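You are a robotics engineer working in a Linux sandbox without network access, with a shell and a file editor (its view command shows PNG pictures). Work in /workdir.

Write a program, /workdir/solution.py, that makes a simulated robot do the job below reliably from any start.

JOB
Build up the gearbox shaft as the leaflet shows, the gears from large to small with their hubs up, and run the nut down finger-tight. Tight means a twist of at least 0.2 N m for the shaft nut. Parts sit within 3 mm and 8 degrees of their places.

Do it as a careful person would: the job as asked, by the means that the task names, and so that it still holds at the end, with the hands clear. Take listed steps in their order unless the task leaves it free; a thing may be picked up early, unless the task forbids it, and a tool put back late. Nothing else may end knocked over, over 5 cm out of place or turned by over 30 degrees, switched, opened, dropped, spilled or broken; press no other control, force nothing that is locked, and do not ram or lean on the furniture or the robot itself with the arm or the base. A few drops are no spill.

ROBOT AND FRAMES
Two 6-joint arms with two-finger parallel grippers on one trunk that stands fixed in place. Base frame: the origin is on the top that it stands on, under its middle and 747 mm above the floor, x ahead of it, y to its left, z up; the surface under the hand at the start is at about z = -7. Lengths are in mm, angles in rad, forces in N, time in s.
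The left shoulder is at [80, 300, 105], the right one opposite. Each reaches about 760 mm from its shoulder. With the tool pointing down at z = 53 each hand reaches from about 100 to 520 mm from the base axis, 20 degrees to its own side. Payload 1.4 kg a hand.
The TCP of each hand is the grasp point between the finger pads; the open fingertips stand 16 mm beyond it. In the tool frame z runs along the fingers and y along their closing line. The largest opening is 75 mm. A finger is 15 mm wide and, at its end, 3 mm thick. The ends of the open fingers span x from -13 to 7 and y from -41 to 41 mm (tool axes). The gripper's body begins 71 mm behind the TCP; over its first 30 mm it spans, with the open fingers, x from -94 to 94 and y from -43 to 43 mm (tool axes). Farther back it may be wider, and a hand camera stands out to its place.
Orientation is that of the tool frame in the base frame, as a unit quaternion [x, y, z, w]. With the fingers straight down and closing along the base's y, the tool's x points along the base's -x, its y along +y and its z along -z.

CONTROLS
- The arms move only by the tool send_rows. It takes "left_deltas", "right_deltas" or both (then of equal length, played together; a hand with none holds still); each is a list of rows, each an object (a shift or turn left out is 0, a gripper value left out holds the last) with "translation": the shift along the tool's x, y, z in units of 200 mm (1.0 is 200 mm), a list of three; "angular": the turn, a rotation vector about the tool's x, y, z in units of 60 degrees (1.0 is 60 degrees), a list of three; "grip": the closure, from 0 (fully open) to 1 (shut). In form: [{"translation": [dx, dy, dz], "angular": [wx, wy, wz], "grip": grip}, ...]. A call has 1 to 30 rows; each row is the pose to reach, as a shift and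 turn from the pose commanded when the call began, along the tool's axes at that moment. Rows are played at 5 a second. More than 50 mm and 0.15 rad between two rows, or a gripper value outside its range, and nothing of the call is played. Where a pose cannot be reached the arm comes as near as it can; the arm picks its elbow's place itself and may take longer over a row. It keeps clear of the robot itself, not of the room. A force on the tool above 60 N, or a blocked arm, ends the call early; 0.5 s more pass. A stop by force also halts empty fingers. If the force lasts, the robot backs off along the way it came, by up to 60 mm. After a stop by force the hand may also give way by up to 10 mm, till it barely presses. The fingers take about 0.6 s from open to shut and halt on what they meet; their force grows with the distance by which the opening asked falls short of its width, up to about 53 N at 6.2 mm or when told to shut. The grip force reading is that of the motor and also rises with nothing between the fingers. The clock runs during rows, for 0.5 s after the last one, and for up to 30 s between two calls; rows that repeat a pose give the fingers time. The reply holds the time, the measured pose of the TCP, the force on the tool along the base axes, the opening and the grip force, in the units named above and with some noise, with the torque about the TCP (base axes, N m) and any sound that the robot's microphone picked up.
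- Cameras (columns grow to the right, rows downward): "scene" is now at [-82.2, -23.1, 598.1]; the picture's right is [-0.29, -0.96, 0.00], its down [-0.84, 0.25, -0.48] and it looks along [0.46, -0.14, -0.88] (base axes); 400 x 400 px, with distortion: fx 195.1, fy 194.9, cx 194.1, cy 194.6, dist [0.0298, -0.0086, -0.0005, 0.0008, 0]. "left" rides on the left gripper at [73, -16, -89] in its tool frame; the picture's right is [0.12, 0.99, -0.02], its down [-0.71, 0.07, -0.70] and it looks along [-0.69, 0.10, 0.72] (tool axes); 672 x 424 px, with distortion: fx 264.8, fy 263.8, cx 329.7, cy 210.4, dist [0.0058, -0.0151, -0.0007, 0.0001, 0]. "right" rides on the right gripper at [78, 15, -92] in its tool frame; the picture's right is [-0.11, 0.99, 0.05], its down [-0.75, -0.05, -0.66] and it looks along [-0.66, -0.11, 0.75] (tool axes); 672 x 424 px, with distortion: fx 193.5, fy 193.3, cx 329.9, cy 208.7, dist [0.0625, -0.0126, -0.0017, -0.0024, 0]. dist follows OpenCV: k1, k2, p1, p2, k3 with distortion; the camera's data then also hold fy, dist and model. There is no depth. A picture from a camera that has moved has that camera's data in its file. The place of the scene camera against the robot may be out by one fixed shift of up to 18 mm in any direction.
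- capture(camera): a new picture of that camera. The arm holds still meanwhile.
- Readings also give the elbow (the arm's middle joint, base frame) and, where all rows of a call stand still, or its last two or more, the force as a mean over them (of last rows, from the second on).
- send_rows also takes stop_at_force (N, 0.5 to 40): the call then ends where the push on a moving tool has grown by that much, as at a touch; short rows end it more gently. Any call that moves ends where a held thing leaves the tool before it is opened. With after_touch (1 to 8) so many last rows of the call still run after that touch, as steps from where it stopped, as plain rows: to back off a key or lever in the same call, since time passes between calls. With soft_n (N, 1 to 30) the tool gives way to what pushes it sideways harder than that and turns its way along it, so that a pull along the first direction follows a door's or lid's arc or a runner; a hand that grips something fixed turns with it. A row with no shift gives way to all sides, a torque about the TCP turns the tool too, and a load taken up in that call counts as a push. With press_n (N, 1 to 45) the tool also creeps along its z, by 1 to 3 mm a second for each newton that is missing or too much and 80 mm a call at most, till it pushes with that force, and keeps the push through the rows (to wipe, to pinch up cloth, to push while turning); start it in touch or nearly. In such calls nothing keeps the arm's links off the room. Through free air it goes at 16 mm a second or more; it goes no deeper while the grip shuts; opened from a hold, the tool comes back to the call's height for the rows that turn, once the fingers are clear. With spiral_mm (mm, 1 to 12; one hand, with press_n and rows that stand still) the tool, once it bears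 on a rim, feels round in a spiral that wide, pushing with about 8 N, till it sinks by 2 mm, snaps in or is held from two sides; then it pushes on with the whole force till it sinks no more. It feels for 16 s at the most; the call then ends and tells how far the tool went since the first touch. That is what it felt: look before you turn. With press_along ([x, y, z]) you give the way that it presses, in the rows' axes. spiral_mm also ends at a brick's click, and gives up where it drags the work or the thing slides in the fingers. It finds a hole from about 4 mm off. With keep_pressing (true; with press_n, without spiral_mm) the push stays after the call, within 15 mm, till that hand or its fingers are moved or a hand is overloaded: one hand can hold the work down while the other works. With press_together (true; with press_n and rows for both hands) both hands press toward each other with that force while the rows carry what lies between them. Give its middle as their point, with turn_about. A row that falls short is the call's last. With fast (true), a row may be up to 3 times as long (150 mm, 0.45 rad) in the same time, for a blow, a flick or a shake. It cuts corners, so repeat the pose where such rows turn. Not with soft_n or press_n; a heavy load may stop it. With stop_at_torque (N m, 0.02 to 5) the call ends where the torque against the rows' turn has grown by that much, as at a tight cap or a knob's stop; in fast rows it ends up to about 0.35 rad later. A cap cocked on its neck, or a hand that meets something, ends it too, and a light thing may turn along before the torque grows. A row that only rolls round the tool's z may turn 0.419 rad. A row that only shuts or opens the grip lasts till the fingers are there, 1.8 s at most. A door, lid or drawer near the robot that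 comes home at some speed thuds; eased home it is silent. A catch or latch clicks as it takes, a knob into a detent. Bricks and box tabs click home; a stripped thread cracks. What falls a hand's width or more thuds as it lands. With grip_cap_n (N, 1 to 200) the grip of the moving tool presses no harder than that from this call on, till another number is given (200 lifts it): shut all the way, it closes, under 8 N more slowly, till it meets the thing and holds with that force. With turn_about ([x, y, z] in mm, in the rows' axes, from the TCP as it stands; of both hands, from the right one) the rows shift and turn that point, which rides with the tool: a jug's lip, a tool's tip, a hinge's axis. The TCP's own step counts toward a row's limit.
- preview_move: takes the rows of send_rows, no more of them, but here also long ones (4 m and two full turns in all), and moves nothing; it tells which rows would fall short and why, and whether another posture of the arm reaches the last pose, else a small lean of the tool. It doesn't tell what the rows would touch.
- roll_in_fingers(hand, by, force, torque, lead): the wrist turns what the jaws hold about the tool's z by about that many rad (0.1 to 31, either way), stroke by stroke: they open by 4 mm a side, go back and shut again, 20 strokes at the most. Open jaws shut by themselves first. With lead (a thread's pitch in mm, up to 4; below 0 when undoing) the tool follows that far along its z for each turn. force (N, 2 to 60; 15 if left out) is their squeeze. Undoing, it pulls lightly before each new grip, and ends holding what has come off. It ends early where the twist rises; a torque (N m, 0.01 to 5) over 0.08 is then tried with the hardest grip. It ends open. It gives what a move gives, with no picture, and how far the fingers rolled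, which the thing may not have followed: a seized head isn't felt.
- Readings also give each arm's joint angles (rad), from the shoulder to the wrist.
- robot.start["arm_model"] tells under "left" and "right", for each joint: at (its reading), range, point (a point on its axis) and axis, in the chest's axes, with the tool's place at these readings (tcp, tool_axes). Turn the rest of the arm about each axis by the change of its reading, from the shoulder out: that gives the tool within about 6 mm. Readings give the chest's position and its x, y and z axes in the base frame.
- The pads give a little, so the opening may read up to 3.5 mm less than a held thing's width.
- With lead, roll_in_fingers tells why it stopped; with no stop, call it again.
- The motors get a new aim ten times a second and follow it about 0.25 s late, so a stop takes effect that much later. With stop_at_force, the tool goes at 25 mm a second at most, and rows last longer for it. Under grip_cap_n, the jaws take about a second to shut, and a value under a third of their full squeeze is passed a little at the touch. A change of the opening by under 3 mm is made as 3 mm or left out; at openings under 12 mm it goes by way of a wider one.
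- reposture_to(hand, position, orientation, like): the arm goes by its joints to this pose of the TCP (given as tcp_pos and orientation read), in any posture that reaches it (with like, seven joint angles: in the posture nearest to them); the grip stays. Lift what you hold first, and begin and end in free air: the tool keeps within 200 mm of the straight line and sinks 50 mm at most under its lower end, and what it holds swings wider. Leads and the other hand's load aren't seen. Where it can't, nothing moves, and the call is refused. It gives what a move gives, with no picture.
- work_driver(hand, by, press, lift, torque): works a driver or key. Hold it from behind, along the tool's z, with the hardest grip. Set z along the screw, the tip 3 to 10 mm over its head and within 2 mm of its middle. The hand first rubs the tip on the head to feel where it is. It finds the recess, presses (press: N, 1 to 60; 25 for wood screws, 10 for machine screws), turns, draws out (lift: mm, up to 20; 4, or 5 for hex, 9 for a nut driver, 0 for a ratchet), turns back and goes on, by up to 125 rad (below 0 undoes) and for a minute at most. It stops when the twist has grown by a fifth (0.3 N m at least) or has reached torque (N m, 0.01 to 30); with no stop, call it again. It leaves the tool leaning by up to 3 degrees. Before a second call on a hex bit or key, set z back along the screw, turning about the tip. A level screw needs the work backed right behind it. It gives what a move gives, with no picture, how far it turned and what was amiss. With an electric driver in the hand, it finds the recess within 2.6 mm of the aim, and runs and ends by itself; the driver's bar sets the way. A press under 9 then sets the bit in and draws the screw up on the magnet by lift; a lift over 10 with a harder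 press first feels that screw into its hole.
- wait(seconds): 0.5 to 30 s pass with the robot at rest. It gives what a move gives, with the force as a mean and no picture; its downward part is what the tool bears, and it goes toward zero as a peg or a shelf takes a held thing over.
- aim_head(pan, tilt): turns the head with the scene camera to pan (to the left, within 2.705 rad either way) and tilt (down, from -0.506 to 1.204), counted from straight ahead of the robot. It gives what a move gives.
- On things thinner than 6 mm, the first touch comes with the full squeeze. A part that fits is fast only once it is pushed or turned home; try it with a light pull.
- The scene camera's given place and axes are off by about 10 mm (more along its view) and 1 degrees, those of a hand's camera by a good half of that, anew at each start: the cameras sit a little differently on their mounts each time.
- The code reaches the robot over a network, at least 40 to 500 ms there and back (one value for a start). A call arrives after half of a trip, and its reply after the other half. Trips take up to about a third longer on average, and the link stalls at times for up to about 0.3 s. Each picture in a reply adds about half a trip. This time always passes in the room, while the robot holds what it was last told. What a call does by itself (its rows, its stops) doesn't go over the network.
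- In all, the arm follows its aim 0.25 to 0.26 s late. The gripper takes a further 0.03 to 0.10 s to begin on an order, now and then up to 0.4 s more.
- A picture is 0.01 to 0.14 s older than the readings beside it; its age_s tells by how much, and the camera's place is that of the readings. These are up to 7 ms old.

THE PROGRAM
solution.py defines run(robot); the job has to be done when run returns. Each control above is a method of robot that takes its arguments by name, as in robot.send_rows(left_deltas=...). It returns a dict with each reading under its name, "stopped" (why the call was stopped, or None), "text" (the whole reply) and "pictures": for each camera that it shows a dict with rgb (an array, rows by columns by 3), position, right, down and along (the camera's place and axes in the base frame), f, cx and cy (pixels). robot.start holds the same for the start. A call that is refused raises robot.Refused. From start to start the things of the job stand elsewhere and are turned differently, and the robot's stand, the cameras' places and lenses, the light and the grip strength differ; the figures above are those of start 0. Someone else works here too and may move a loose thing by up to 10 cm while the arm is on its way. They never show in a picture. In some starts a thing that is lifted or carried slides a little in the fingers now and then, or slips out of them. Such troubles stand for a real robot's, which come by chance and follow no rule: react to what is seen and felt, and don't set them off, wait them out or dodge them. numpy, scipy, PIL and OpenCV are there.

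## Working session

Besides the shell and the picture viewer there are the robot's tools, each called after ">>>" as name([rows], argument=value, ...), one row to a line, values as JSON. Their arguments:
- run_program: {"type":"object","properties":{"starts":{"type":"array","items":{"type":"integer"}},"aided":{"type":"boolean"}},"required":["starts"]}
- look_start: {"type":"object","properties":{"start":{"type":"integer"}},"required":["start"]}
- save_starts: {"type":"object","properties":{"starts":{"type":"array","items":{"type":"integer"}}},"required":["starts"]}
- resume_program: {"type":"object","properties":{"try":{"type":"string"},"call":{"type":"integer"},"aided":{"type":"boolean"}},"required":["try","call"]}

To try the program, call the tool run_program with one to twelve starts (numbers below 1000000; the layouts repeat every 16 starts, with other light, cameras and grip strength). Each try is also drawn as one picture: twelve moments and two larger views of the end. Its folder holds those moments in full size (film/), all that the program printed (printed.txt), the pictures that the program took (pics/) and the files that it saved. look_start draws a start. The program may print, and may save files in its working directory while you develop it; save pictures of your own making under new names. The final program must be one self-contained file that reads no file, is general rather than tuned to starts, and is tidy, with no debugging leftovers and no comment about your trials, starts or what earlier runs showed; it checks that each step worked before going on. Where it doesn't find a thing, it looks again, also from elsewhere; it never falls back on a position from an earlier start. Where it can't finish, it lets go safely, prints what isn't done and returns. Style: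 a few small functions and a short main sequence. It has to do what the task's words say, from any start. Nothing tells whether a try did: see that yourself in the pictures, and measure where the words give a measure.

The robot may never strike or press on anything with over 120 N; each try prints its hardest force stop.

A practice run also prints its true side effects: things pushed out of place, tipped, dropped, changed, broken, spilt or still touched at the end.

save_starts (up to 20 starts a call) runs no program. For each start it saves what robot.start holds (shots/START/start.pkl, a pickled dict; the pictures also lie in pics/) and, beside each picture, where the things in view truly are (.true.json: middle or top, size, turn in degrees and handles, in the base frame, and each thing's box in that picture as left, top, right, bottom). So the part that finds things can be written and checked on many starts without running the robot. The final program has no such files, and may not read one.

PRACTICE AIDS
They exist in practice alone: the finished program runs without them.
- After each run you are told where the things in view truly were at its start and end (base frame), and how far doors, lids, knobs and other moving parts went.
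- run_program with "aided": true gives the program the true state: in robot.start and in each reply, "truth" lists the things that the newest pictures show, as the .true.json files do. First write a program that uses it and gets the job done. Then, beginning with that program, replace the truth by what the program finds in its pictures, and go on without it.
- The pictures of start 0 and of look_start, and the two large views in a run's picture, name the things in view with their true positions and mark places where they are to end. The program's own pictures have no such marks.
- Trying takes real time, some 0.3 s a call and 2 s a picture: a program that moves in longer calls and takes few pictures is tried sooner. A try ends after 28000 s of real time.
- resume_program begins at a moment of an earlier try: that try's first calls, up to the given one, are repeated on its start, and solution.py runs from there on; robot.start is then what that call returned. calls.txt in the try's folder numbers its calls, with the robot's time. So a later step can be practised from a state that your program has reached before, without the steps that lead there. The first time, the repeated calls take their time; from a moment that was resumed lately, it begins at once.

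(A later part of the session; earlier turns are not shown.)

```bash
cd /workdir && ls && wc -l src/*.py && cat src/a_base.py
```

```text
__pycache__
dev
pics
runs
shots
solution.py
src
start0
  392 src/a_base.py
  143 src/b_calib.py
  149 src/c_parts.py
  208 src/d_find.py
  169 src/e_grip.py
  177 src/f_build.py
  132 src/z_dev.py
 1370 total
"""Builds up the gearbox shaft in the leaflet's order and runs the nut down."""
import itertools

import cv2
import numpy as np
from scipy import ndimage
from scipy.spatial.transform import Rotation

DEG = np.pi / 180
UP = np.array([0.0, 0.0, 1.0])
RANDOM = np.random.default_rng(0)
JOINTS = [0, 1, 3, 4, 5, 6]                                   # the readings that are real joints
LAG = np.array([0.35, 0.8, 0.8, 0.68, 0.72, 0.72]) * DEG      # friction stops a joint this short
STIFFNESS = np.array([80, 80, 80, 10, 10, 10])                # N m per rad of each joint's servo
ERRORS = {                                                    # what calibrate() finds, and its usual size
    "zero": np.array([1, 1, 1.5, 3, 3, 3]) * DEG, "play": np.full(1, 0.2 * DEG), "drag": np.full(6, 0.15 * DEG),
    "flex": np.array([0.1, 0.4]) * DEG, "foot": np.full(3, 4.0), "lean": np.full(2, 0.7 * DEG),
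    "eye": np.full(3, 4.0), "squint": np.full(3, 0.6 * DEG)}
FINGER = np.array([(0, 1, 11, 5), (-2, 3, 0, 8), (-6, 6, -15, 12), (-4, 10, -35, 12), (-22, 10, -35, 13),
                   *[(x, 11, -57, 14) for x in range(-84, 0, 20)]])       # balls in the tool's frame
BODY = np.array([*[(x, y, -78, 17) for x in (-8, -32, -56, -82) for y in (-28, 0, 28)],
                 *[(-44, 0, z, 32) for z in (-105, -135, -165)], (-82, 0, -98, 18)])
STAND = [(0, 0, 40, 700), (0, 0, 62, 50),                                  # the robot's own posts: x, y, radius, top
         *[(60, y * side, radius, top) for side in (1, -1) for y, radius, top in ((300, 60, 200), (230, 54, 18), (360, 54, 18))]]


class Trouble(Exception):
    """A step did not work."""


# ---------------------------------------------------------------- geometry

def rot(vector):
    return cv2.Rodrigues(np.asarray(vector, float))[0]


def rotvec(matrix):
    return Rotation.from_matrix(matrix).as_rotvec()


def axes(*columns):
    return Rotation.from_matrix(np.array(columns).T).as_matrix()


def facing(yaw, lean):
    """Tool axes with the fingers down, then leaning by `lean` toward the heading `yaw`."""
    return rot([0, 0, yaw]) @ rot([0, -lean, 0]) @ np.diag([-1.0, 1.0, -1.0])


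def wrap(angle, period=2 * np.pi):
    return (angle + period / 2) % period - period / 2


def norm(v):
    return np.linalg.norm(v, axis=-1)


def to_segment(points, a, b):
    a, b = np.asarray(a, float), np.asarray(b, float)
    t = np.clip((points - a) @ (b - a) / ((b - a) @ (b - a)), 0, 1)
    return norm(points - a - t[:, None] * (b - a))


def newton_step(residuals, x):
    """One Gauss-Newton step toward the least sum of squares."""
    now = residuals(x)
    slopes = np.array([(residuals(x + nudge) - now) / 1e-4 for nudge in np.eye(len(x)) * 1e-4])
    return x - np.linalg.solve(slopes @ slopes.T, slopes @ now)


# ---------------------------------------------------------------- arms

class Room:
    """What the arms have to keep clear of."""

    def __init__(self):
        self.table = -5.0       # height of the top, measured by calibrate()
        self.back = 455.0       # x up to which the top is free of leaflets
        self.side = 440.0       # |y| up to which it is free of walls
        self.posts = dict(enumerate(STAND))
        self.slabs = []         # flat plates: middle, axes, half sizes, top
        self.busy = None        # the arm that moved last

    def gap(self, points, radii, level=None):
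        """Least distance of balls to the room. With a level, all that is no higher may be touched."""
        posts = np.array(list(self.posts.values()))
        aside = [*(norm(points[:, :2] - posts[:, None, :2]) - posts[:, 2:3]),
                 *((np.abs((points[:, :2] - middle) @ turn) - half).max(1) for middle, turn, half, _ in self.slabs)]
        tops = np.r_[posts[:, 3], [slab[3] for slab in self.slabs]]
        above, height = points[:, 2] - tops[:, None], points[:, 2] - self.table
        gaps = np.hypot(np.maximum(aside, 0), np.maximum(above, 0)) + np.minimum(np.maximum(aside, above), 0)
        gaps = [*gaps, height - 24] if level is None else gaps[tops > level + 2]
        walls = (self.back + 0.36 * height - points[:, 0]) * 0.94, self.side - np.abs(points[:, 1])
        return (np.min([*gaps, *walls], 0) - radii).min()


class Arm:
    """One arm, driven joint by joint so that friction and sag can be made up for."""

    def __init__(self, robot, side, room):
        self.robot, self.side, self.room = robot, side, room
        model, chest = robot.start["arm_model"][side], np.round(robot.start["chest position"])
        self.axes = np.array(model["axis"])[JOINTS]
        self.axes /= norm(self.axes)[:, None]
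        self.points = np.array(model["point"])[JOINTS] + chest
        self.home, self.limits = np.array(model["at"])[JOINTS], np.array(model["range"])[JOINTS]
        self.tcp, self.tool = model["tcp"] + chest, axes(*model["tool_axes"])
        self.errors = {name: 0 * size for name, size in ERRORS.items()}
        self.mass = 0.0                 # of what the hand holds, in kg
        self.trim = np.zeros(6)         # what the joints were last found to fall short by
        self.sense = np.ones(6)         # the way each joint last moved
        self.read(robot.start)
        picture, (tcp, tool) = robot.start["pictures"][side], self.chain(self.q)[:2]
        self.mount = (tool.T @ (picture["position"] - tcp), tool.T @ axes(picture["right"], picture["down"], picture["along"]))
        self.anchor()

    def chain(self, q):
        """TCP, tool axes, Jacobian and joint places at these angles."""
        turn, shift, directions, places = np.eye(3), np.zeros(3), [], []
        for axis, point, angle in zip(self.axes, self.points, q - self.home):
            directions.append(turn @ axis)
            places.append(turn @ point + shift)
            turn = turn @ rot(axis * angle)
            shift = places[-1] - turn @ point
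        tcp, places, directions = turn @ self.tcp + shift, np.array(places), np.array(directions)
        return tcp, turn @ self.tool, np.hstack([np.cross(directions, tcp - places), directions]).T, places

    def invert(self, tcp, tool, q):
        for _ in range(30):
            at, turned, jacobian, _ = self.chain(q)
            miss = np.r_[tcp - at, rotvec(tool @ turned.T)]
            if norm(miss[:3]) < 0.005 and norm(miss[3:]) < 2e-5:
                return q
            step = np.linalg.lstsq(jacobian, miss, rcond=None)[0]
            q = q + step * min(1, 0.4 / np.abs(step).max())
        return None

    def deviation(self, q, sense):
        """True joint angles less their readings: zero errors, flex and play under the weight."""
        tcp, tool, jacobian, places = self.chain(q)
        weights = ((1, 1.2, (places[1] + places[2]) / 2), (2, 0.9, (places[2] + places[3]) / 2),
                   (3, 0.45, (places[3] + places[4]) / 2), (4, 0.35, places[5]),
                   (5, 0.7, tcp + tool @ (-35, 0, -95)), (5, self.mass, tcp))
        torque = np.zeros(6)
        for link, mass, at in weights:
            lever = (at - places)[:link + 1].T * 9.81e-3 * mass
            torque[:link + 1] += lever[0] * jacobian[4, :link + 1] - lever[1] * jacobian[3, :link + 1]
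        e = self.errors
        return e["zero"] + np.repeat(e["flex"], 3) * torque + e["play"] * np.tanh(torque / 0.08) - e["drag"] * sense

    def pose(self, q=None, sense=None):
        """Where the tool truly is at these readings."""
        q = self.q if q is None else q
        tcp, tool = self.chain(q + self.deviation(q, self.sense if sense is None else sense))[:2]
        lean = rot([*self.errors["lean"], 0])
        return self.points[0] + self.errors["foot"] + lean @ (tcp - self.points[0]), lean @ tool

    def camera(self, tcp, tool):
        return tcp + tool @ (self.mount[0] + self.errors["eye"]), tool @ rot(self.errors["squint"]) @ self.mount[1]

    def heading(self, point):
        return np.arctan2(point[1] - self.points[0, 1], point[0] - self.points[0, 0])

    def slack(self, q):
        """How far the nearest joint is from its end, or the elbow from stretched."""
        return min((q - self.limits[:, 0]).min(), (self.limits[:, 1] - q).min(), q[2] - 0.4)

    def solve(self, tcp, tool, near=None):
        """The readings at which the tool truly has this pose, or None."""
        if near is None:
            swing = self.heading(tcp)
            roll = wrap(np.arctan2(-tool[0, 1], tool[1, 1]) - swing)
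            near = self.home + np.r_[swing * self.axes[0, 2], 0, 0, 0, 0, roll * self.axes[5, 2]]
        lean = rot([*self.errors["lean"], 0])
        q = self.invert(self.points[0] + (tcp - self.points[0] - self.errors["foot"]) @ lean, lean.T @ tool, near)
        if q is None:
            return None
        q = q - self.deviation(q - self.errors["zero"], self.sense)
        return q if self.slack(q) > 0.035 else None

    def balls(self, q, load, width):
        """Balls that cover the hand, its load, the wrist and the forearm."""
        tcp, tool = self.pose(q)
        places = self.chain(q + self.errors["zero"])[3]
        finger = FINGER + (0, width / 2, 0, 0)
        camera = np.r_[self.mount[0] - 11 * self.mount[1][:, 2], 20]
        hand = np.vstack([finger, finger * (1, -1, 1, 1), BODY, np.linspace((0, 0, -114, 9), camera, 5)])
        rim = [tcp + (load * np.cos(a), load * np.sin(a), -20 * (load > 0)) for a in np.arange(12) * np.pi / 6]
        points = np.vstack([tcp + hand[:, :3] @ tool.T, rim, places[3:], (places[2] + 2 * places[3]) / 3])
        return points, np.r_[hand[:, 3], [4] * 12, 42, 35, 40, 35], places

    def gap(self, q, load=0.0, width=None, level=None):
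        """Least distance to the room, to the own upper arm and to where the other arm parks."""
        points, radii, places = self.balls(q, load, width or self.width)
        own = (to_segment(points[:-4], places[1], places[2]) - radii[:-4] - 54).min()
        other = (np.maximum(points[:, 1] * np.sign(self.points[0, 1]) + 230, 200 - points[:, 2]) - radii).min()
        return min(own, other, self.room.gap(points, radii, level))

    def read(self, reply):
        self.reply = reply
        q = np.array(reply[self.side + "_joint angles"])[JOINTS]
        tcp, _, jacobian, _ = self.chain(q)
        shift = jacobian[:3]
        self.q = q + shift.T @ np.linalg.solve(shift @ shift.T + 150 ** 2 * np.eye(3), reply[self.side + "_tcp_pos"] - tcp)
        self.width = reply[self.side + "_width"]

    def sag(self, q):
        return self.chain(q)[2][2] * self.mass * 9.81e-3 / STIFFNESS

    def anchor(self):
        """Commands the pose that the arm has, so that the command is known."""
        self.command = self.q + self.sag(self.q)
        tcp, tool = self.chain(self.command)[:2]
        try:
            self.read(self.robot.reposture_to(
                hand=self.side, position=tcp.tolist(), orientation=Rotation.from_matrix(tool).as_quat().tolist(),
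                like=np.insert(self.command, 2, 0).tolist()))
        except self.robot.Refused:
            self.command = self.q

    def play(self, commands, width=None, **options):
        """Sends joint commands as rows; `width` is the opening asked of the fingers."""
        commands = np.clip(commands, self.limits[:, 0] + 0.004, self.limits[:, 1] - 0.004)
        commands = [q for a, b in zip([self.command, *commands], commands) for q in self.between(a, b, 45, 0.135)]
        for first in range(0, len(commands), 30):
            origin, frame = self.chain(self.command)[:2]
            rows = []
            for q in commands[first:first + 30]:
                tcp, tool = self.chain(q)[:2]
                rows.append({"translation": (frame.T @ (tcp - origin) / 200).tolist(),
                             "angular": (rotvec(frame.T @ tool) / (60 * DEG)).tolist()})
                if width is not None:
                    rows[-1]["grip"] = float(np.clip(1 - width / 75, 0, 1))
            self.read(self.robot.send_rows(**{self.side + "_deltas": rows}, **options))
            self.command = q
            if self.reply["stopped"] or "out of reach" in self.reply["text"]:
                why = self.reply["stopped"] or "out of reach"
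                self.anchor()
                raise Trouble(f"the {self.side} arm stopped: {why}")

    def follow(self, path, rest=3, width=None, **options):
        """Runs through joint readings, each joint commanded ahead by its friction."""
        commands, last = [], self.q
        for q in path:
            moved = np.abs(q - last) > 0.1 * DEG
            self.sense, last = np.where(moved, np.sign(q - last), self.sense), np.where(moved, q, last)
            commands.append(q + self.sag(q) + self.trim + LAG * self.sense)
        self.play(commands + commands[-1:] * rest, width, **options)

    def settle(self, path, within=3.0):
        """Follows a path through free air and makes up for what is missing at its end."""
        for _ in range(4):
            self.follow(path)
            self.trim = np.clip(self.trim + 0.6 * (path[-1] - self.q), -2 * DEG, 2 * DEG)
            path = path[-1:]
            _SETTLE.append((_, self.chain(self.q)[0] - self.chain(path[0])[0]))
            if norm(self.chain(path[0])[0] - self.chain(self.q)[0]) < within:
                return

    def between(self, a, b, step=30.0, turn=0.1):
        probes = [self.chain(a + (b - a) * t)[:2] for t in np.linspace(0, 1, 5)]
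        need = max(max(norm(p[0] - o[0]) / step, norm(rotvec(p[1].T @ o[1])) / turn)
                   for o, p in zip(probes, probes[1:]))
        return list(np.linspace(a, b, int(4 * need) + 2)[1:])

    def line(self, tcp, tool=None, step=10.0, start=None):
        """Joint readings along a straight move of the tool."""
        q = self.q if start is None else start
        origin, frame = self.pose(q)
        turn = np.zeros(3) if tool is None else rotvec(tool @ frame.T)
        count = int(max(norm(tcp - origin) / step, norm(turn) / 0.08)) + 1
        path = []
        for t in np.arange(1, count + 1) / count:
            q = self.solve(origin + (tcp - origin) * t, rot(turn * t) @ frame, q)
            if q is None:
                raise Trouble(f"the {self.side} arm cannot reach that far")
            path.append(q)
        return path

    def route(self, goal, load=0.0):
        """Corners of a path through free air, or None. It may be tight only near its ends."""
        ends = [(self.chain(q)[0], self.gap(q, load=load) - 2) for q in (self.q, goal)]

        def clear(q):
            tcp = self.chain(q)[0]
            return self.gap(q, load=load) >= min(18, *(gap + 0.1 * norm(tcp - end) for end, gap in ends))

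        def free(a, b):
            return self.slack(b) > 0.03 and clear(b) and all(map(clear, self.between(a, b, 15.0, 0.15)))

        def exits(q):
            tucked = np.r_[q[0], -0.1, 1.4, 1.0, np.pi / 2, 0.0]
            ways = [q - [aside, *lift, 0, 0, 0] for aside in (0, -0.2, 0.2) for lift in ((0.2, 0), (0.4, 0.1), (0.1, 0.5), (0.4, -0.3))]
            return [q] + [way for way in ways + [np.r_[tucked[:3], q[3:]], tucked] if free(q, way)]

        if free(self.q, goal):
            return [self.q, goal]
        for a, b in sorted(itertools.product(exits(self.q), exits(goal)),
                           key=lambda ab: norm(ab[0] - self.q) + norm(ab[1] - ab[0]) + norm(goal - ab[1])):
            if free(a, b):
                return [self.q, a, b, goal]
        return None

    def travel(self, goal, load=0.0, width=None):
        """Goes to a posture through free air, once the other arm is parked."""
        if self.room.busy not in (None, self):
            self.room.busy.park()
            self.anchor()
        self.room.busy, self.trim = self, np.zeros(6)
        corners = None if goal is None else self.route(goal, load)
        if corners is None:
            raise Trouble(f"no free way for the {self.side} arm")
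        path = [q for a, b in zip(corners, corners[1:]) for q in self.between(a, b)]
        self.follow(path, width=width)

    def fingers(self, width, rows=4, **options):
        self.play([self.command] * rows, width, **options)

    def park(self):
        self.travel(np.r_[0.0, -0.1, 1.5, 1.1, np.pi / 2, 0.0])

    def look(self):
        return View(self.robot.capture(camera=self.side)["pictures"][self.side], self)


# ---------------------------------------------------------------- pictures

class View:
    """A picture with its camera; a hand camera is placed by its arm's calibration."""

    def __init__(self, picture, arm=None):
        self.rgb, self.arm = np.asarray(picture["rgb"], np.uint8), arm
        self.focal = np.array([picture["f"], picture.get("fy", picture["f"])])
        self.middle = np.array([picture["cx"], picture["cy"]])
        self.dist = np.array(picture.get("dist", np.zeros(5)), float)
        self.eye = np.array(picture["position"], float)
        self.frame = axes(picture["right"], picture["down"], picture["along"])
        if arm:
            tool = self.frame @ arm.mount[1].T
            self.q = arm.invert(self.eye - tool @ arm.mount[0], tool, arm.q)
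            self.sense, self.width = arm.sense, arm.width
            self.place()

    def place(self):
        self.tcp, self.tool = self.arm.pose(self.q, self.sense)
        self.eye, self.frame = self.arm.camera(self.tcp, self.tool)

    def project(self, points):
        local = (points - self.eye) @ self.frame
        depth = np.maximum(local[..., 2], 1e-3)
        x, y = local[..., 0] / depth, local[..., 1] / depth
        r2 = np.minimum(x * x + y * y, 3.2)
        k1, k2, p1, p2, k3 = self.dist
        gain = 1 + r2 * (k1 + r2 * (k2 + r2 * k3))
        cross = 2 * np.clip(p1 * y + p2 * x, -0.02, 0.02)
        return np.stack([x * (gain + cross) + p2 * r2, y * (gain + cross) + p1 * r2], -1) * self.focal + self.middle

    def sample(self, image, points, border=cv2.BORDER_REPLICATE):
        """The image's values where a 2-D array of points appears."""
        pixels = np.clip(self.project(points), -9, 3000).astype(np.float32)
        return cv2.remap(image, pixels, None, cv2.INTER_LINEAR, borderMode=border)

    def unblocked(self, margin):
        """1 where the picture shows something other than the own hand."""
        mask = np.zeros(self.rgb.shape[:2], np.uint8)
        cv2.circle(mask, tuple(int(c) for c in self.middle), int(1.55 * self.focal[0]), 1, -1)
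        finger = np.array([(5, 0, 15), (5, 3, 15), (-5, 0, 15), (-5, 3, 15), (13, 0, -68), (13, 20, -68),
                           (-56, 0, -68), (-56, 20, -68)]) + (0, self.width / 2, 0)
        body = np.array(list(itertools.product((8, -80), (-60, 60), (-68, -110))))
        for solid in (finger, finger * (1, -1, 1), body):
            cv2.fillConvexPoly(mask, cv2.convexHull(self.project(self.tcp + solid @ self.tool.T).astype(np.int32)), 0)
        return cv2.erode(mask, np.ones((2 * margin + 1,) * 2, np.uint8), borderValue=0).astype(np.float32)

    def colours(self, sigma):
        """Brightness and two hues, on a log scale."""
        mix = np.array([[0.4, 1.0, 0.6], [0.4, -1.0, 0.6], [0.2, 0.0, -1.2]], np.float32)
        return np.log(blur(self.rgb.astype(np.float32), sigma) + 25) @ mix

    def grey(self, blur=0.6):
        return np.log(cv2.GaussianBlur(self.rgb.mean(2, dtype=np.float32), (0, 0), blur) + 12)


def table_grid(cell, z):
    """Points over the working area, rows along x and columns along y."""
    x, y = np.meshgrid(np.arange(0, 540, cell), np.arange(-560, 440, cell), indexing="ij")
    return np.stack([x, y, np.full(x.shape, z)], -1).astype(np.float32)


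def blur(image, sigma):
    return cv2.GaussianBlur(image, (0, 0), sigma)
```

```bash
cd /workdir && cat src/b_calib.py src/c_parts.py
```

```text
# ---------------------------------------------------------------- survey and calibration

def greenness(rgb):
    r, g, b = np.moveaxis(np.log(rgb.astype(np.float32) + 8), -1, 0)
    over_red, over_blue = g - r, g - b
    return np.minimum(over_red - np.median(over_red), 3 * (over_blue - np.median(over_blue)) + 0.5)


def green_plates(rgb, grid):
    """Middles of the green plates in a top view."""
    cell = grid[1, 0, 0] - grid[0, 0, 0]
    mask = ndimage.binary_closing(greenness(rgb) > 0.22, iterations=int(5 / cell))
    labels, count = ndimage.label(ndimage.binary_opening(mask, iterations=int(5 / cell)))
    patches = [grid.transpose(1, 0, 2)[labels.T == k + 1] for k in range(count)]
    return [plate.mean(0)[:2] for patch in patches if len(patch) * cell ** 2 > 1500
            for plate in np.array_split(patch, 1 + int(len(patch) * cell ** 2 > 10000))]


def viewpoint(arm, target, distance):
    """A free posture from which the hand's camera sees the target beside the fingers, or None."""
    for _ in range(40):
        tool = facing(arm.heading(target) + RANDOM.uniform(-1.9, 1.9), RANDOM.uniform(-50, 20) * DEG)
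        tool = tool @ rot([RANDOM.uniform(-25, 25) * DEG, 0, 0])
        sight = tool @ arm.mount[1] @ (0, -0.37, 0.93)
        if -sight[2] < np.cos(42 * DEG):
            continue
        q = arm.solve(target - sight * RANDOM.uniform(*distance) - tool @ arm.mount[0], tool)
        if q is not None and arm.slack(q) > 0.08 and arm.gap(q) > 25:
            return q
    return None


def coverage(arm, q, spots):
    """How well the hand's camera sees each spot from this posture, from 0 to 1."""
    eye, frame = arm.camera(*arm.pose(q))
    local, far = (spots - eye) @ frame, norm(spots - eye)
    x, y = np.abs(local[:, 0]) / np.maximum(local[:, 2], 1), local[:, 1] / np.maximum(local[:, 2], 1)
    inside = (x < 1.1) & (np.abs(y) < 0.7) & (y < x - 0.3) & (eye[2] - spots[:, 2] > 0.6 * far)
    return inside * np.minimum(1, 230 / far) ** 2


def survey(arm, spots, count, distance=(190, 290)):
    """Pictures from varied postures that together show all the spots as often as they can."""
    todo, seen, views = [], np.zeros(len(spots)), []
    for _ in range(count):
        wanted = 0.6 ** seen
        targets = spots[RANDOM.choice(len(spots), 8, p=wanted / wanted.sum())]
        options = [q for q in (viewpoint(arm, target, distance) for target in targets) if q is not None]
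        if options:
            todo.append(max(options, key=lambda q: coverage(arm, q, spots) @ wanted))
            seen += coverage(arm, todo[-1], spots)
    while todo:
        q = todo.pop(int(np.argmin([norm(q - arm.q) for q in todo])))
        try:
            arm.travel(q, width=4)
            views.append(arm.look())
        except Trouble:
            continue
    return views


def share(arm):
    """The spots of the table that this arm looks after."""
    spots = table_grid(25, arm.room.table + 10).reshape(-1, 3)
    x, y = spots[:, 0], spots[:, 1]
    free = np.all([norm(spots[:, :2] - post[:2]) > post[2] + 10 for post in STAND], 0)
    return spots[free & (x > 20) & (x < 500) & (y > -490) & (y < 340) & (y * np.sign(arm.points[0, 1]) > -70)]


def texture(view, grid, bare):
    """The fine pattern of the table as seen from above, and where it is valid."""
    grey = view.sample(view.grey(0.6 * (grid[1, 0, 0] - grid[0, 0, 0])), grid)
    valid = view.sample(view.unblocked(8 if bare else 20), grid, cv2.BORDER_CONSTANT) > 0.99
    valid &= view.eye[2] - grid[..., 2] > 0.5 * norm(grid - view.eye.astype(np.float32))
    fine = blur(grey, 1)
    if bare:
        edges = (np.abs(fine - blur(grey, 2.5)) > 0.035).astype(np.uint8)
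        valid &= cv2.dilate(edges, np.ones((5, 5), np.uint8)) == 0
    valid = cv2.erode(valid.astype(np.uint8), np.ones((11, 11), np.uint8))
    return np.clip(fine - blur(grey, 4), -0.04, 0.04) * valid, cv2.blur(valid * 100, (33, 33)) > 80


def peak(scores, least):
    """Offset of a clear correlation peak from the middle, or None."""
    u, v = np.unravel_index(scores.argmax(), scores.shape)
    if scores[u, v] < least or min(u, v) == 0 or max(u, v) == len(scores) - 1:
        return None
    c = scores[u - 1:u + 2, v - 1:v + 2]
    mixed = (c[2, 2] + c[0, 0] - c[2, 0] - c[0, 2]) / 4
    bend = -np.array([[c[2, 1] + c[0, 1] - 2 * c[1, 1], mixed], [mixed, c[1, 2] + c[1, 0] - 2 * c[1, 1]]])
    if np.linalg.eigvalsh(bend)[0] < 0.025:
        return None
    return np.array([u, v]) - len(scores) // 2 + np.linalg.solve(bend, [c[2, 1] - c[0, 1], c[1, 2] - c[1, 0]]) / 2


def match_texture(views, table, cell, reach, bare):
    """Spots of the table seen in two views: the views' numbers and the rays in their cameras."""
    grid = table_grid(cell, table)
    maps = [texture(view, grid, bare) for view in views]
    pairs, rays, half, rng = [], [], 16, np.random.default_rng(0)
    far = half + reach
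    for a, b in itertools.product(*(range(far, n - far, 24 // cell) for n in grid.shape[:2])):
        seeing = rng.permutation([k for k, (_, valid) in enumerate(maps) if valid[a, b]])
        for i, j in [*zip(seeing, seeing[1:]), *zip(seeing, seeing[2:])]:
            shift = peak(cv2.matchTemplate(maps[j][0][a - far:a + far + 1, b - far:b + far + 1],
                                           maps[i][0][a - half:a + half + 1, b - half:b + half + 1],
                                           cv2.TM_CCOEFF_NORMED), 0.6)
            if shift is not None:
                pairs.append((i, j))
                rays.append([(grid[a, b] - views[i].eye) @ views[i].frame,
                             (grid[a, b] + np.r_[shift * cell, 0] - views[j].eye) @ views[j].frame])
    return np.array(pairs), np.array(rays)


def calibrate(arms, views, room):
    """Finds the arms' errors and the table's height that make all views agree."""
    def misses(x):
        values = iter(x)
        for arm in arms:
            arm.errors = {name: size * [next(values) for _ in size] for name, size in ERRORS.items()}
        room.table = 15 * next(values) - 5
        for view in views:
            view.place()
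        eyes = np.array([view.eye for view in views])[pairs]
        sights = np.einsum("nkij,nkj->nki", np.array([view.frame for view in views])[pairs], rays)
        lengths = (room.table - eyes[..., 2:]) / sights[..., 2:]
        spots = (eyes + sights * lengths)[..., :2]
        return (spots[:, 0] - spots[:, 1]) / lengths.mean(1)

    x = np.zeros(len(arms) * sum(map(len, ERRORS.values())) + 1)
    for cell, reach, bare, noise in ((2, 24, False, 4.0), (2, 8, False, 2.0), (1, 10, True, 1.0), (1, 4, True, 0.6)):
        pairs, rays = match_texture(views, room.table, cell, reach, bare)
        if len(pairs) < 60:
            raise Trouble("the pictures of the table do not overlap enough")
        for loose in (6, 2, 1):
            weights = 0.3 / np.hypot(noise * loose, norm(misses(x)))[:, None]
            x = newton_step(lambda y: np.r_[(misses(y) * weights).ravel(), y], x)
        miss = np.median(norm(misses(x)))
        note("calib", len(pairs), miss, room.table)
    if miss > 1.2:
        raise Trouble("the pictures of the table do not agree")


# ---------------------------------------------------------------- parts and their outlines

BRIGHT, RED, YELLOW = 1, 2, 3
SEAT, SHOULDER, THREAD = 27.6, 155.7, 17.5      # the shaft's collar and rib tops over the table, its thread's length
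NEIGHBOUR = 360.0                               # y beyond which the next job's parts lie


class Part:
    """A ring-shaped part. Bodies are (bore, radius, top) and marks (radius, height), from its underside.

    Shades are (hue, a radius at which it shows, a radius at which it doesn't)."""

    scale = 1.035   # of the whole kit, measured on the shaft

    def __init__(self, name, mass, bodies, marks=(), shades=(), splined=False, hexagon=False):
        self.name, self.mass, self.shades, self.splined, self.hexagon = name, mass, shades, splined, hexagon
        self.shape, self.marks = np.array(bodies, float), np.array(marks, float).reshape(-1, 2)
        self.place, self.spin = None, 0.0       # of its underside's middle; None while that is not known
        self.last, self.tried = None, []        # where it last was, and the grips used on it so far

    bodies = property(lambda self: self.shape * Part.scale)
    bore = property(lambda self: self.bodies[0, 0])
    radius = property(lambda self: self.bodies[:, 1].max())
    hub = property(lambda self: self.bodies[0, 1])
    height = property(lambda self: self.bodies[0, 2])
    ledge = property(lambda self: self.bodies[1:, 2].sum())     # what the fingertips rest on beside the hub

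    def edges(self, eye):
        """Curves in the part's frame that show as edges."""
        tops = [(self.bore, self.height), *self.bodies[:, 1:]]
        radii, heights = np.array([*tops, *self.marks * Part.scale, (self.bore, 0), (self.radius, 0)]).T[..., None]
        radii = radii * np.where(radii > self.bore + 0.1, self.stretch(AROUND), 1)
        return radii[..., None] * SPOKES + heights[..., None] * UP

    def rings(self):
        """The smooth circles that show from above."""
        return np.array([(self.bore, self.height), (self.hub, self.height), *self.marks * Part.scale])

    def stretch(self, angles):
        """The outline's distance from the axis at these angles, relative to the radius."""
        return 1 / np.cos(wrap(angles, 60 * DEG)) if self.hexagon else np.ones_like(angles)

    def hides(self, points, eye):
        """Which points (in the part's frame) the part itself hides from the eye."""
        toward = (eye - points) / norm(eye - points)[..., None]
        ray = points[..., None, :] + toward[..., None, :] * np.arange(1.0, 50.0)[:, None]
        out, up = norm(ray[..., :2]), ray[..., 2]
        wide = out / self.stretch(np.arctan2(ray[..., 1], ray[..., 0]))
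        return np.any([(out > bore + 0.2) & (wide < radius - 0.2) & (up > 0.2) & (up < top - 0.2)
                       for bore, radius, top in self.bodies], axis=(0, -1))


class Tip(Part):
    """The shaft's threaded end, from the shoulder where the ribs begin."""

    def __init__(self):
        super().__init__("shaft", 0, [(0.0, 4.8, 17.5), (0.0, 5.8, 16.5)])

    def edges(self, eye):
        aside = np.cross(UP, eye) / norm(eye[:2])
        flanks = [np.linspace(low * UP, high * UP, len(AROUND)) + aside * radius * sign
                  for radius, low, high in ((5.8, 0, 16.5), (8.8, -40, -2)) for sign in (1, -1)]
        return np.array([4.8 * SPOKES + 17.5 * UP, 5.8 * SPOKES + 16.5 * UP, 5.8 * SPOKES + 0.1 * UP, *flanks]) * Part.scale


def gear(name, mass, root, web, splined):
    return Part(name, mass, [(9.4, 16.0, 18.8), (9.4, root, 8.4)], [(web, 8.4)],
                [(BRIGHT, 14, 6), (BRIGHT, 14, max(web - 3, 18))], splined)


def kit():
    """The parts in the order of the leaflet."""
    return [Part("large bearing", 0.12, [(9.6, 22.0, 12.9)], [(13.5, 13.0), (18.6, 13.0)], [(BRIGHT, 11, 15), (BRIGHT, 20, 15)]),
            gear("large gear", 0.37, 40.2, 36.2, False),
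            gear("medium splined gear", 0.28, 34.5, 30.7, True),
            Part("brass sleeve", 0.14, [(9.4, 20.8, 15.1)], shades=[(YELLOW, 15, 28)], splined=True),
            gear("medium plain gear", 0.20, 28.8, 25.3, False),
            gear("small gear", 0.14, 23.1, 19.6, True),
            Part("black spacer", 0.03, [(9.5, 13.7, 13.1)], shades=[(BRIGHT, 24, 11)]),
            Part("small bearing", 0.08, [(9.6, 19.8, 11.1)], [(13.4, 11.2), (16.3, 11.2)], [(RED, 15, 11)]),
            Part("washer", 0.01, [(6.0, 13.2, 3.8)], shades=[(YELLOW, 10, 18)]),
            Part("nut", 0.01, [(6.0, 8.9, 10.3)], shades=[(YELLOW, 7, 16), (BRIGHT, 8, 3)], hexagon=True)]


AROUND = (np.arange(72) + 0.5) * 5 * DEG
SPOKES = np.stack([np.cos(AROUND), np.sin(AROUND), 0 * AROUND], -1)


def frames_of(poses):
    """Axes for poses given as x, y, z, two tilts and the spin."""
    return (Rotation.from_rotvec(poses[..., 3:] * (1, 1, 0)) * Rotation.from_rotvec(poses[..., 3:] * UP)).as_matrix()


class Outline:
    """Tells how well a part's edges lie on the edges in a view, for poses near a guess."""

    def __init__(self, view, part, guess, width):
        frame = frames_of(guess)
        eye = (view.eye - guess[:3]) @ frame
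        points = part.edges(eye)
        world = guess[:3] + points @ frame.T
        along = np.gradient(view.project(world), axis=1)
        length = norm(along) + 1e-6
        self.view, self.points = view, points
        self.across = (along[..., ::-1] * (1, -1) / length[..., None] * width).astype(np.float32)
        self.image = view.colours(max(0.4, 0.7 * width))
        seen = view.sample(view.unblocked(1), world, cv2.BORDER_CONSTANT) > 0.5
        seen &= ~part.hides(points, eye)
        self.weights = seen * length / length.mean(1, keepdims=True) * np.where(points[..., 2] > 0, 1.0, 0.5)

    def __call__(self, poses):
        world = poses[:, None, :3] + self.points.reshape(-1, 3) @ frames_of(poses).transpose(0, 2, 1)
        pixels, across = self.view.project(world).astype(np.float32), self.across.reshape(-1, 2)
        inner, outer = (cv2.remap(self.image, pixels + s * across, None, cv2.INTER_LINEAR,
                                  borderMode=cv2.BORDER_REPLICATE) for s in (1, -1))
        steps = inner - outer
        steps *= (self.weights.ravel() / np.sqrt(norm(steps) + 0.05))[..., None]
        return norm(steps.reshape(len(poses), -1, 6, 3).sum(2)).sum(1)


def climb(score, start, steps, rounds):
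    """The best parameters near a start, by shrinking clouds of trials."""
    rng, best = np.random.default_rng(0), np.array(start, float)
    for size in np.geomspace(1, 0.2, rounds):
        trials = best + rng.normal(size=(120, len(best))) * steps * size * rng.uniform(0.2, 1, (120, 1))
        trials[0] = best
        order = np.argsort(-score(trials))
        finals = np.array([trials[order[0]], trials[order[:5]].mean(0)])
        best = finals[score(finals).argmax()]
    return best


def fit(part, views, guess, doubt, widths=(2.0, 0.8), basis=np.eye(6)):
    """The part's pose that best fits the views, and the mean edge contrast there.

    `doubt` is how far the guess may be out along each column of `basis`."""
    guess, doubt, offset = np.array(guess, float), np.array(doubt, float), np.zeros(6)
    for width in widths:
        outlines = [Outline(view, part, guess + basis @ offset, width) for view in views]
        total = sum(outline.weights.sum() for outline in outlines) + 10

        def contrast(offsets):
            return sum(outline(guess + offsets @ basis.T) for outline in outlines) / total

        steps = doubt if width == widths[0] else np.minimum(doubt, [1, 1, 1, 0.03, 0.03, 0.06])
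        offset = climb(lambda x: contrast(x) * (1 - 0.01 * ((x / (doubt + 1e-9)) ** 2).sum(1)), offset, steps, 8)
    return guess + basis @ offset, contrast(offset[None])[0]
```

```bash
cd /workdir && cat src/d_find.py
```

```text
# ---------------------------------------------------------------- finding things

class TopView:
    """The views merged into maps of colour and edge direction, one for each height over the table."""

    CELL, STEP = 1.25, 2.5

    def __init__(self, views, table):
        self.grid = table_grid(self.CELL, table + 12)
        sums = np.zeros((13, *self.grid.shape[:2], 6), np.float32)
        for view in views:
            colours = view.sample(view.colours(0.6), self.grid)
            slopes = sum((cv2.Sobel(c, -1, 0, 1) + 1j * cv2.Sobel(c, -1, 1, 0)) ** 2 for c in cv2.split(colours))
            slopes /= np.abs(slopes) + 0.35
            far, high = norm(self.grid - view.eye.astype(np.float32)), float(view.eye[2] - table)
            weight = view.sample(view.unblocked(4), self.grid, cv2.BORDER_CONSTANT)
            weight *= np.clip(high / far - 0.45, 0, 1) * (200 / far) ** 2
            layers = np.dstack([slopes.real, slopes.imag, colours, np.ones_like(weight)]) * weight[..., None]
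            below = (view.eye - self.grid[0, 0])[1::-1] / self.CELL
            for level, total in enumerate(sums):
                zoom = (high - level * self.STEP) / (high - 12)
                total += cv2.warpAffine(layers, np.c_[np.eye(2) * zoom, below * (1 - zoom)], weight.shape[::-1])
        self.maps, self.table = sums[..., :5] / (sums[..., 5:] + 0.02), table

    def at(self, height):
        return self.maps[min(round(height / self.STEP), len(self.maps) - 1)]

    def circles(self, radius, height):
        """For each cell, the share of a circle round it that is an edge."""
        span = np.arange(-int(radius / self.CELL) - 2, int(radius / self.CELL) + 3) * self.CELL
        spoke = span[:, None] + 1j * span
        ring = np.exp(-(np.abs(spoke) - radius) ** 2)
        ring = ring / ring.sum() * np.exp(2j * np.angle(spoke))
        return cv2.filter2D(self.at(height)[..., 0], -1, ring.real) + cv2.filter2D(self.at(height)[..., 1], -1, ring.imag)

    def profile(self, place, radii, height):
        """Share of edge and mean colours on circles round a place."""
        cells = (place + radii[:, None, None] * SPOKES - self.grid[0, 0])[..., 1::-1] / self.CELL
        values = cv2.remap(self.at(height), cells.astype(np.float32), None, cv2.INTER_NEAREST)
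        return np.c_[(values[..., 0] * np.cos(2 * AROUND) + values[..., 1] * np.sin(2 * AROUND)).mean(1),
                     np.median(values[..., 2:], 1)]

    def peaks(self, rings, lifts, count):
        """The places where these circles show best."""
        score = np.max([sum(self.circles(radius, lift + height) for radius, height in rings) for lift in lifts], 0)
        score[score < ndimage.maximum_filter(score, 15)] = 0
        return self.grid.reshape(-1, 3)[np.argsort(-score.ravel())[:count]].astype(float)

    def likeness(self, part, place, lift):
        """From 0 to about 1: how much the circles round a place are those of the part."""
        radii, rings = np.arange(2.0, 47.0), part.rings()
        inner = radii < part.hub + 2
        seen = np.vstack([self.profile(place, radii[inner], lift + part.height),
                          self.profile(place, radii[~inner], lift + part.bodies[-1, 2])])
        model = np.exp(-(radii - rings[:, :1]) ** 2 / 8).max(0)
        score = seen[:, 0] @ model / norm(model) / np.hypot(norm(seen[:, 0]), 0.25 * norm(model))
        for hue, radius, beside in part.shades:
            score *= np.clip(0.7 + 2 * (seen[round(radius) - 2, hue] - seen[round(beside) - 2, hue]), 0.5, 1)
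        return score


class Bench:
    """What is known of the shaft and the parts."""

    LIFTS = (0, 7.5, 10, 18)        # a part lies on the table, on one of the plates or on the peg

    def __init__(self, robot):
        self.robot, self.room, self.parts = robot, Room(), kit()
        self.arms = [Arm(robot, side, self.room) for side in ("left", "right")]
        self.done, self.plates, self.tips = [], [], {}
        self.grip = None

    def explore(self):
        """Calibrates the arms on the table's pattern, then finds the shaft and the parts."""
        for arm in self.arms:
            arm.park()
        self.find_plates()
        views = []
        for last_try in (False, False, True):
            views += [view for arm in self.arms for view in survey(arm, share(arm), 22)]
            try:
                calibrate(self.arms, views, self.room)
                top = TopView(views, self.room.table)
                self.find_shaft(top, views)
                self.map_fixtures(top)
                return self.locate(top, views)
            except Trouble:
                if last_try:
                    raise

    def find_plates(self):
        """The shaft stands on one of two green plates; both are avoided till it is found."""
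        grid = table_grid(2, self.room.table + 8)
        for aim in (None, (0.0, 1.1), (-0.5, 1.0), (0.4, 1.0)):
            if aim:
                self.robot.aim_head(pan=aim[0], tilt=aim[1])
            scene = View(self.robot.capture(camera="scene")["pictures"]["scene"])
            self.plates = green_plates(scene.sample(scene.rgb, grid), grid)
            if len(self.plates) >= 2:
                self.room.posts.update({("plate", k): (*plate, 45, 185) for k, plate in enumerate(self.plates)})
                return
        raise Trouble("the shaft's plate is not in sight")

    def find_shaft(self, top, views):
        """Finds the shaft's foot from above, then its tip as each arm sees it."""
        boss, collar = (top.circles(*ring * Part.scale) for ring in np.array([(20.9, 22.3), (12.9, SEAT)]))
        tips = []
        for plate in self.plates:
            near = norm(top.grid[..., :2] - plate) < 50
            foot = top.grid[near][np.argmax((boss + collar + np.minimum(boss, collar))[near])]
            tips.append(scan_tip(views, foot[:2], self.room.table))
        axis = max(tips, key=lambda tip: tip[1])[0][:2]
        close = {arm: [] for arm in self.arms}
        for arm in self.arms[::-1]:
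            for turn, lean in ((-0.6, 35), (0, 28), (0, 40), (0.6, 35)):
                q = arm.solve(np.r_[axis, self.room.table + 228], facing(arm.heading(axis) + turn, lean * DEG))
                if q is not None and arm.gap(q, width=60) > 10:
                    arm.travel(q, width=60)
                    close[arm].append(arm.look())
        shoulder, contrast = scan_tip(sum(close.values(), views), axis, self.room.table)
        note("shaft", tips, shoulder, contrast, [len(c) for c in close.values()])
        if contrast < 0.2:
            raise Trouble("the shaft is not in sight")
        Part.scale = (shoulder[2] - self.room.table) / SHOULDER
        for arm in self.arms:
            seen = fit(Tip(), close[arm], shoulder, [0.6, 0.6, 0.6, 0, 0, 0], (1.2, 0.8))[0] if len(close[arm]) > 2 else shoulder
            self.tips[arm] = (seen + shoulder)[:3] / 2 + UP * THREAD * Part.scale
        self.axis = np.mean(list(self.tips.values()), 0)[:2]
        note("tips", list(self.tips.values()), Part.scale)

    def map_fixtures(self, top):
        """Enters the plates, the shaft and the washer's peg in the room."""
        room, cells, red = self.room, top.grid[..., :2], top.at(9)[..., 1 + RED]
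        for k, plate in enumerate(self.plates):
            far = norm(cells - plate)
            green = red < (np.median(red[far < 30]) + np.percentile(red[far < 110], 75)) / 2
            labels = ndimage.label(ndimage.binary_opening(green & (far < 110), iterations=3))[0]
            own = labels == np.bincount(labels[far < 30], minlength=2)[1:].argmax() + 1
            middle, size, angle = cv2.minAreaRect(cells[own | (far < 2)])
            room.slabs.append((middle, rot(UP * angle * DEG)[:2, :2], np.divide(size, 2), room.table + 9))
            del room.posts["plate", k]
            if norm(plate - self.axis) > 50:
                peg = (top.circles(8.7, 17.5) + top.circles(5.5, 21))[far < 65]
                room.posts["peg", k] = (*cells[far < 65][peg.argmax()], 9, room.table + 22)
        room.posts["shaft"] = (*self.axis, 10, room.table + (SHOULDER + THREAD) * Part.scale)
        room.posts["boss"] = (*self.axis, 23, room.table + SEAT * Part.scale)

    def seat(self, part):
        """Where the part's underside belongs."""
        below = sum(other.height for other in self.parts[:self.parts.index(part)])
        return np.r_[self.axis, self.room.table + SEAT * Part.scale + below]

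    def on_shaft(self, place):
        return norm(place[:2] - self.axis) < 15

    def mark(self, part, place):
        """Records where a part is; None if that is not known."""
        part.place = place
        self.room.posts.pop(part, None)
        if place is not None:
            part.last = place
            self.room.posts[part] = (*place[:2], part.radius + 3, place[2] + part.bodies[-1, 2])
            self.room.back = max(self.room.back, place[0] + part.radius + 10)
            self.room.side = max(self.room.side, abs(place[1]) + 80)

    def locate(self, top, views):
        """Marks the loose parts that the views show."""
        loose = [part for part in self.parts if part not in self.done]
        spots = np.unique(np.vstack([top.peaks(part.rings(), self.LIFTS, 12) for part in loose]), axis=0)
        spots = spots[(spots[:, 1] < NEIGHBOUR) & (norm(spots[:, :2] - self.axis) > 20)]
        scores = np.array([[[top.likeness(part, spot, lift) for lift in self.LIFTS] for spot in spots] for part in loose])
        scores *= scores == scores.max((0, 2), keepdims=True)
        for part, score in zip(loose, scores):
            spot, lift = np.unravel_index(score.argmax(), score.shape)
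            if score.max() > 0.76:
                guess = np.r_[spots[spot, :2], self.room.table + self.LIFTS[lift], 0, 0, 0]
                best = sorted(views, key=lambda view: -coverage(view.arm, view.q, guess[None, :3])[0])[:6]
                pose, c = fit(part, best, guess, [1.5, 1.5, 4, 0, 0, 0.5 * part.hexagon])
                note("located", part.name, score.max(), pose[:3], pose[2] - self.room.table, self.LIFTS[lift], c, tr(part))
                if pose[2] < self.room.table + 3.5:
                    pose[2] = self.room.table
                part.spin = pose[5]
                self.mark(part, pose[:3])

    def search(self, part):
        """Looks for a part, first round where it last was and then everywhere."""
        for reach, count in ((130, 8), (900, 16), (900, 24))[part.last is None:]:
            views = []
            for arm in self.arms:
                spots = share(arm)
                spots = spots if part.last is None else spots[norm(spots[:, :2] - part.last[:2]) < reach]
                views += survey(arm, spots, count) if len(spots) > 25 else []
            note("search", part.name, reach, len(views), tr(part))
            if views:
                self.locate(TopView(views, self.room.table), views)
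            if part.place is not None:
                return
        raise Trouble(f"the {part.name} is not in sight")


def scan_tip(views, axis, table):
    """The pose of the shaft's threaded end on this axis, and the edge contrast there."""
    poses = np.r_[axis, table, 0, 0, 0] + np.outer(np.arange(0.92, 1.16, 0.003) * SHOULDER, np.eye(6)[2])
    outlines = [Outline(view, Tip(), poses[len(poses) // 2], 1.0) for view in views]
    scores = [outline(poses) / outline.weights.sum() for outline in outlines if outline.weights[0].all()]
    contrast = np.mean(scores or [np.zeros(len(poses))], 0)
    end = np.argmax(contrast[:-7] - contrast[7:])
    return poses[end], contrast[end]
```

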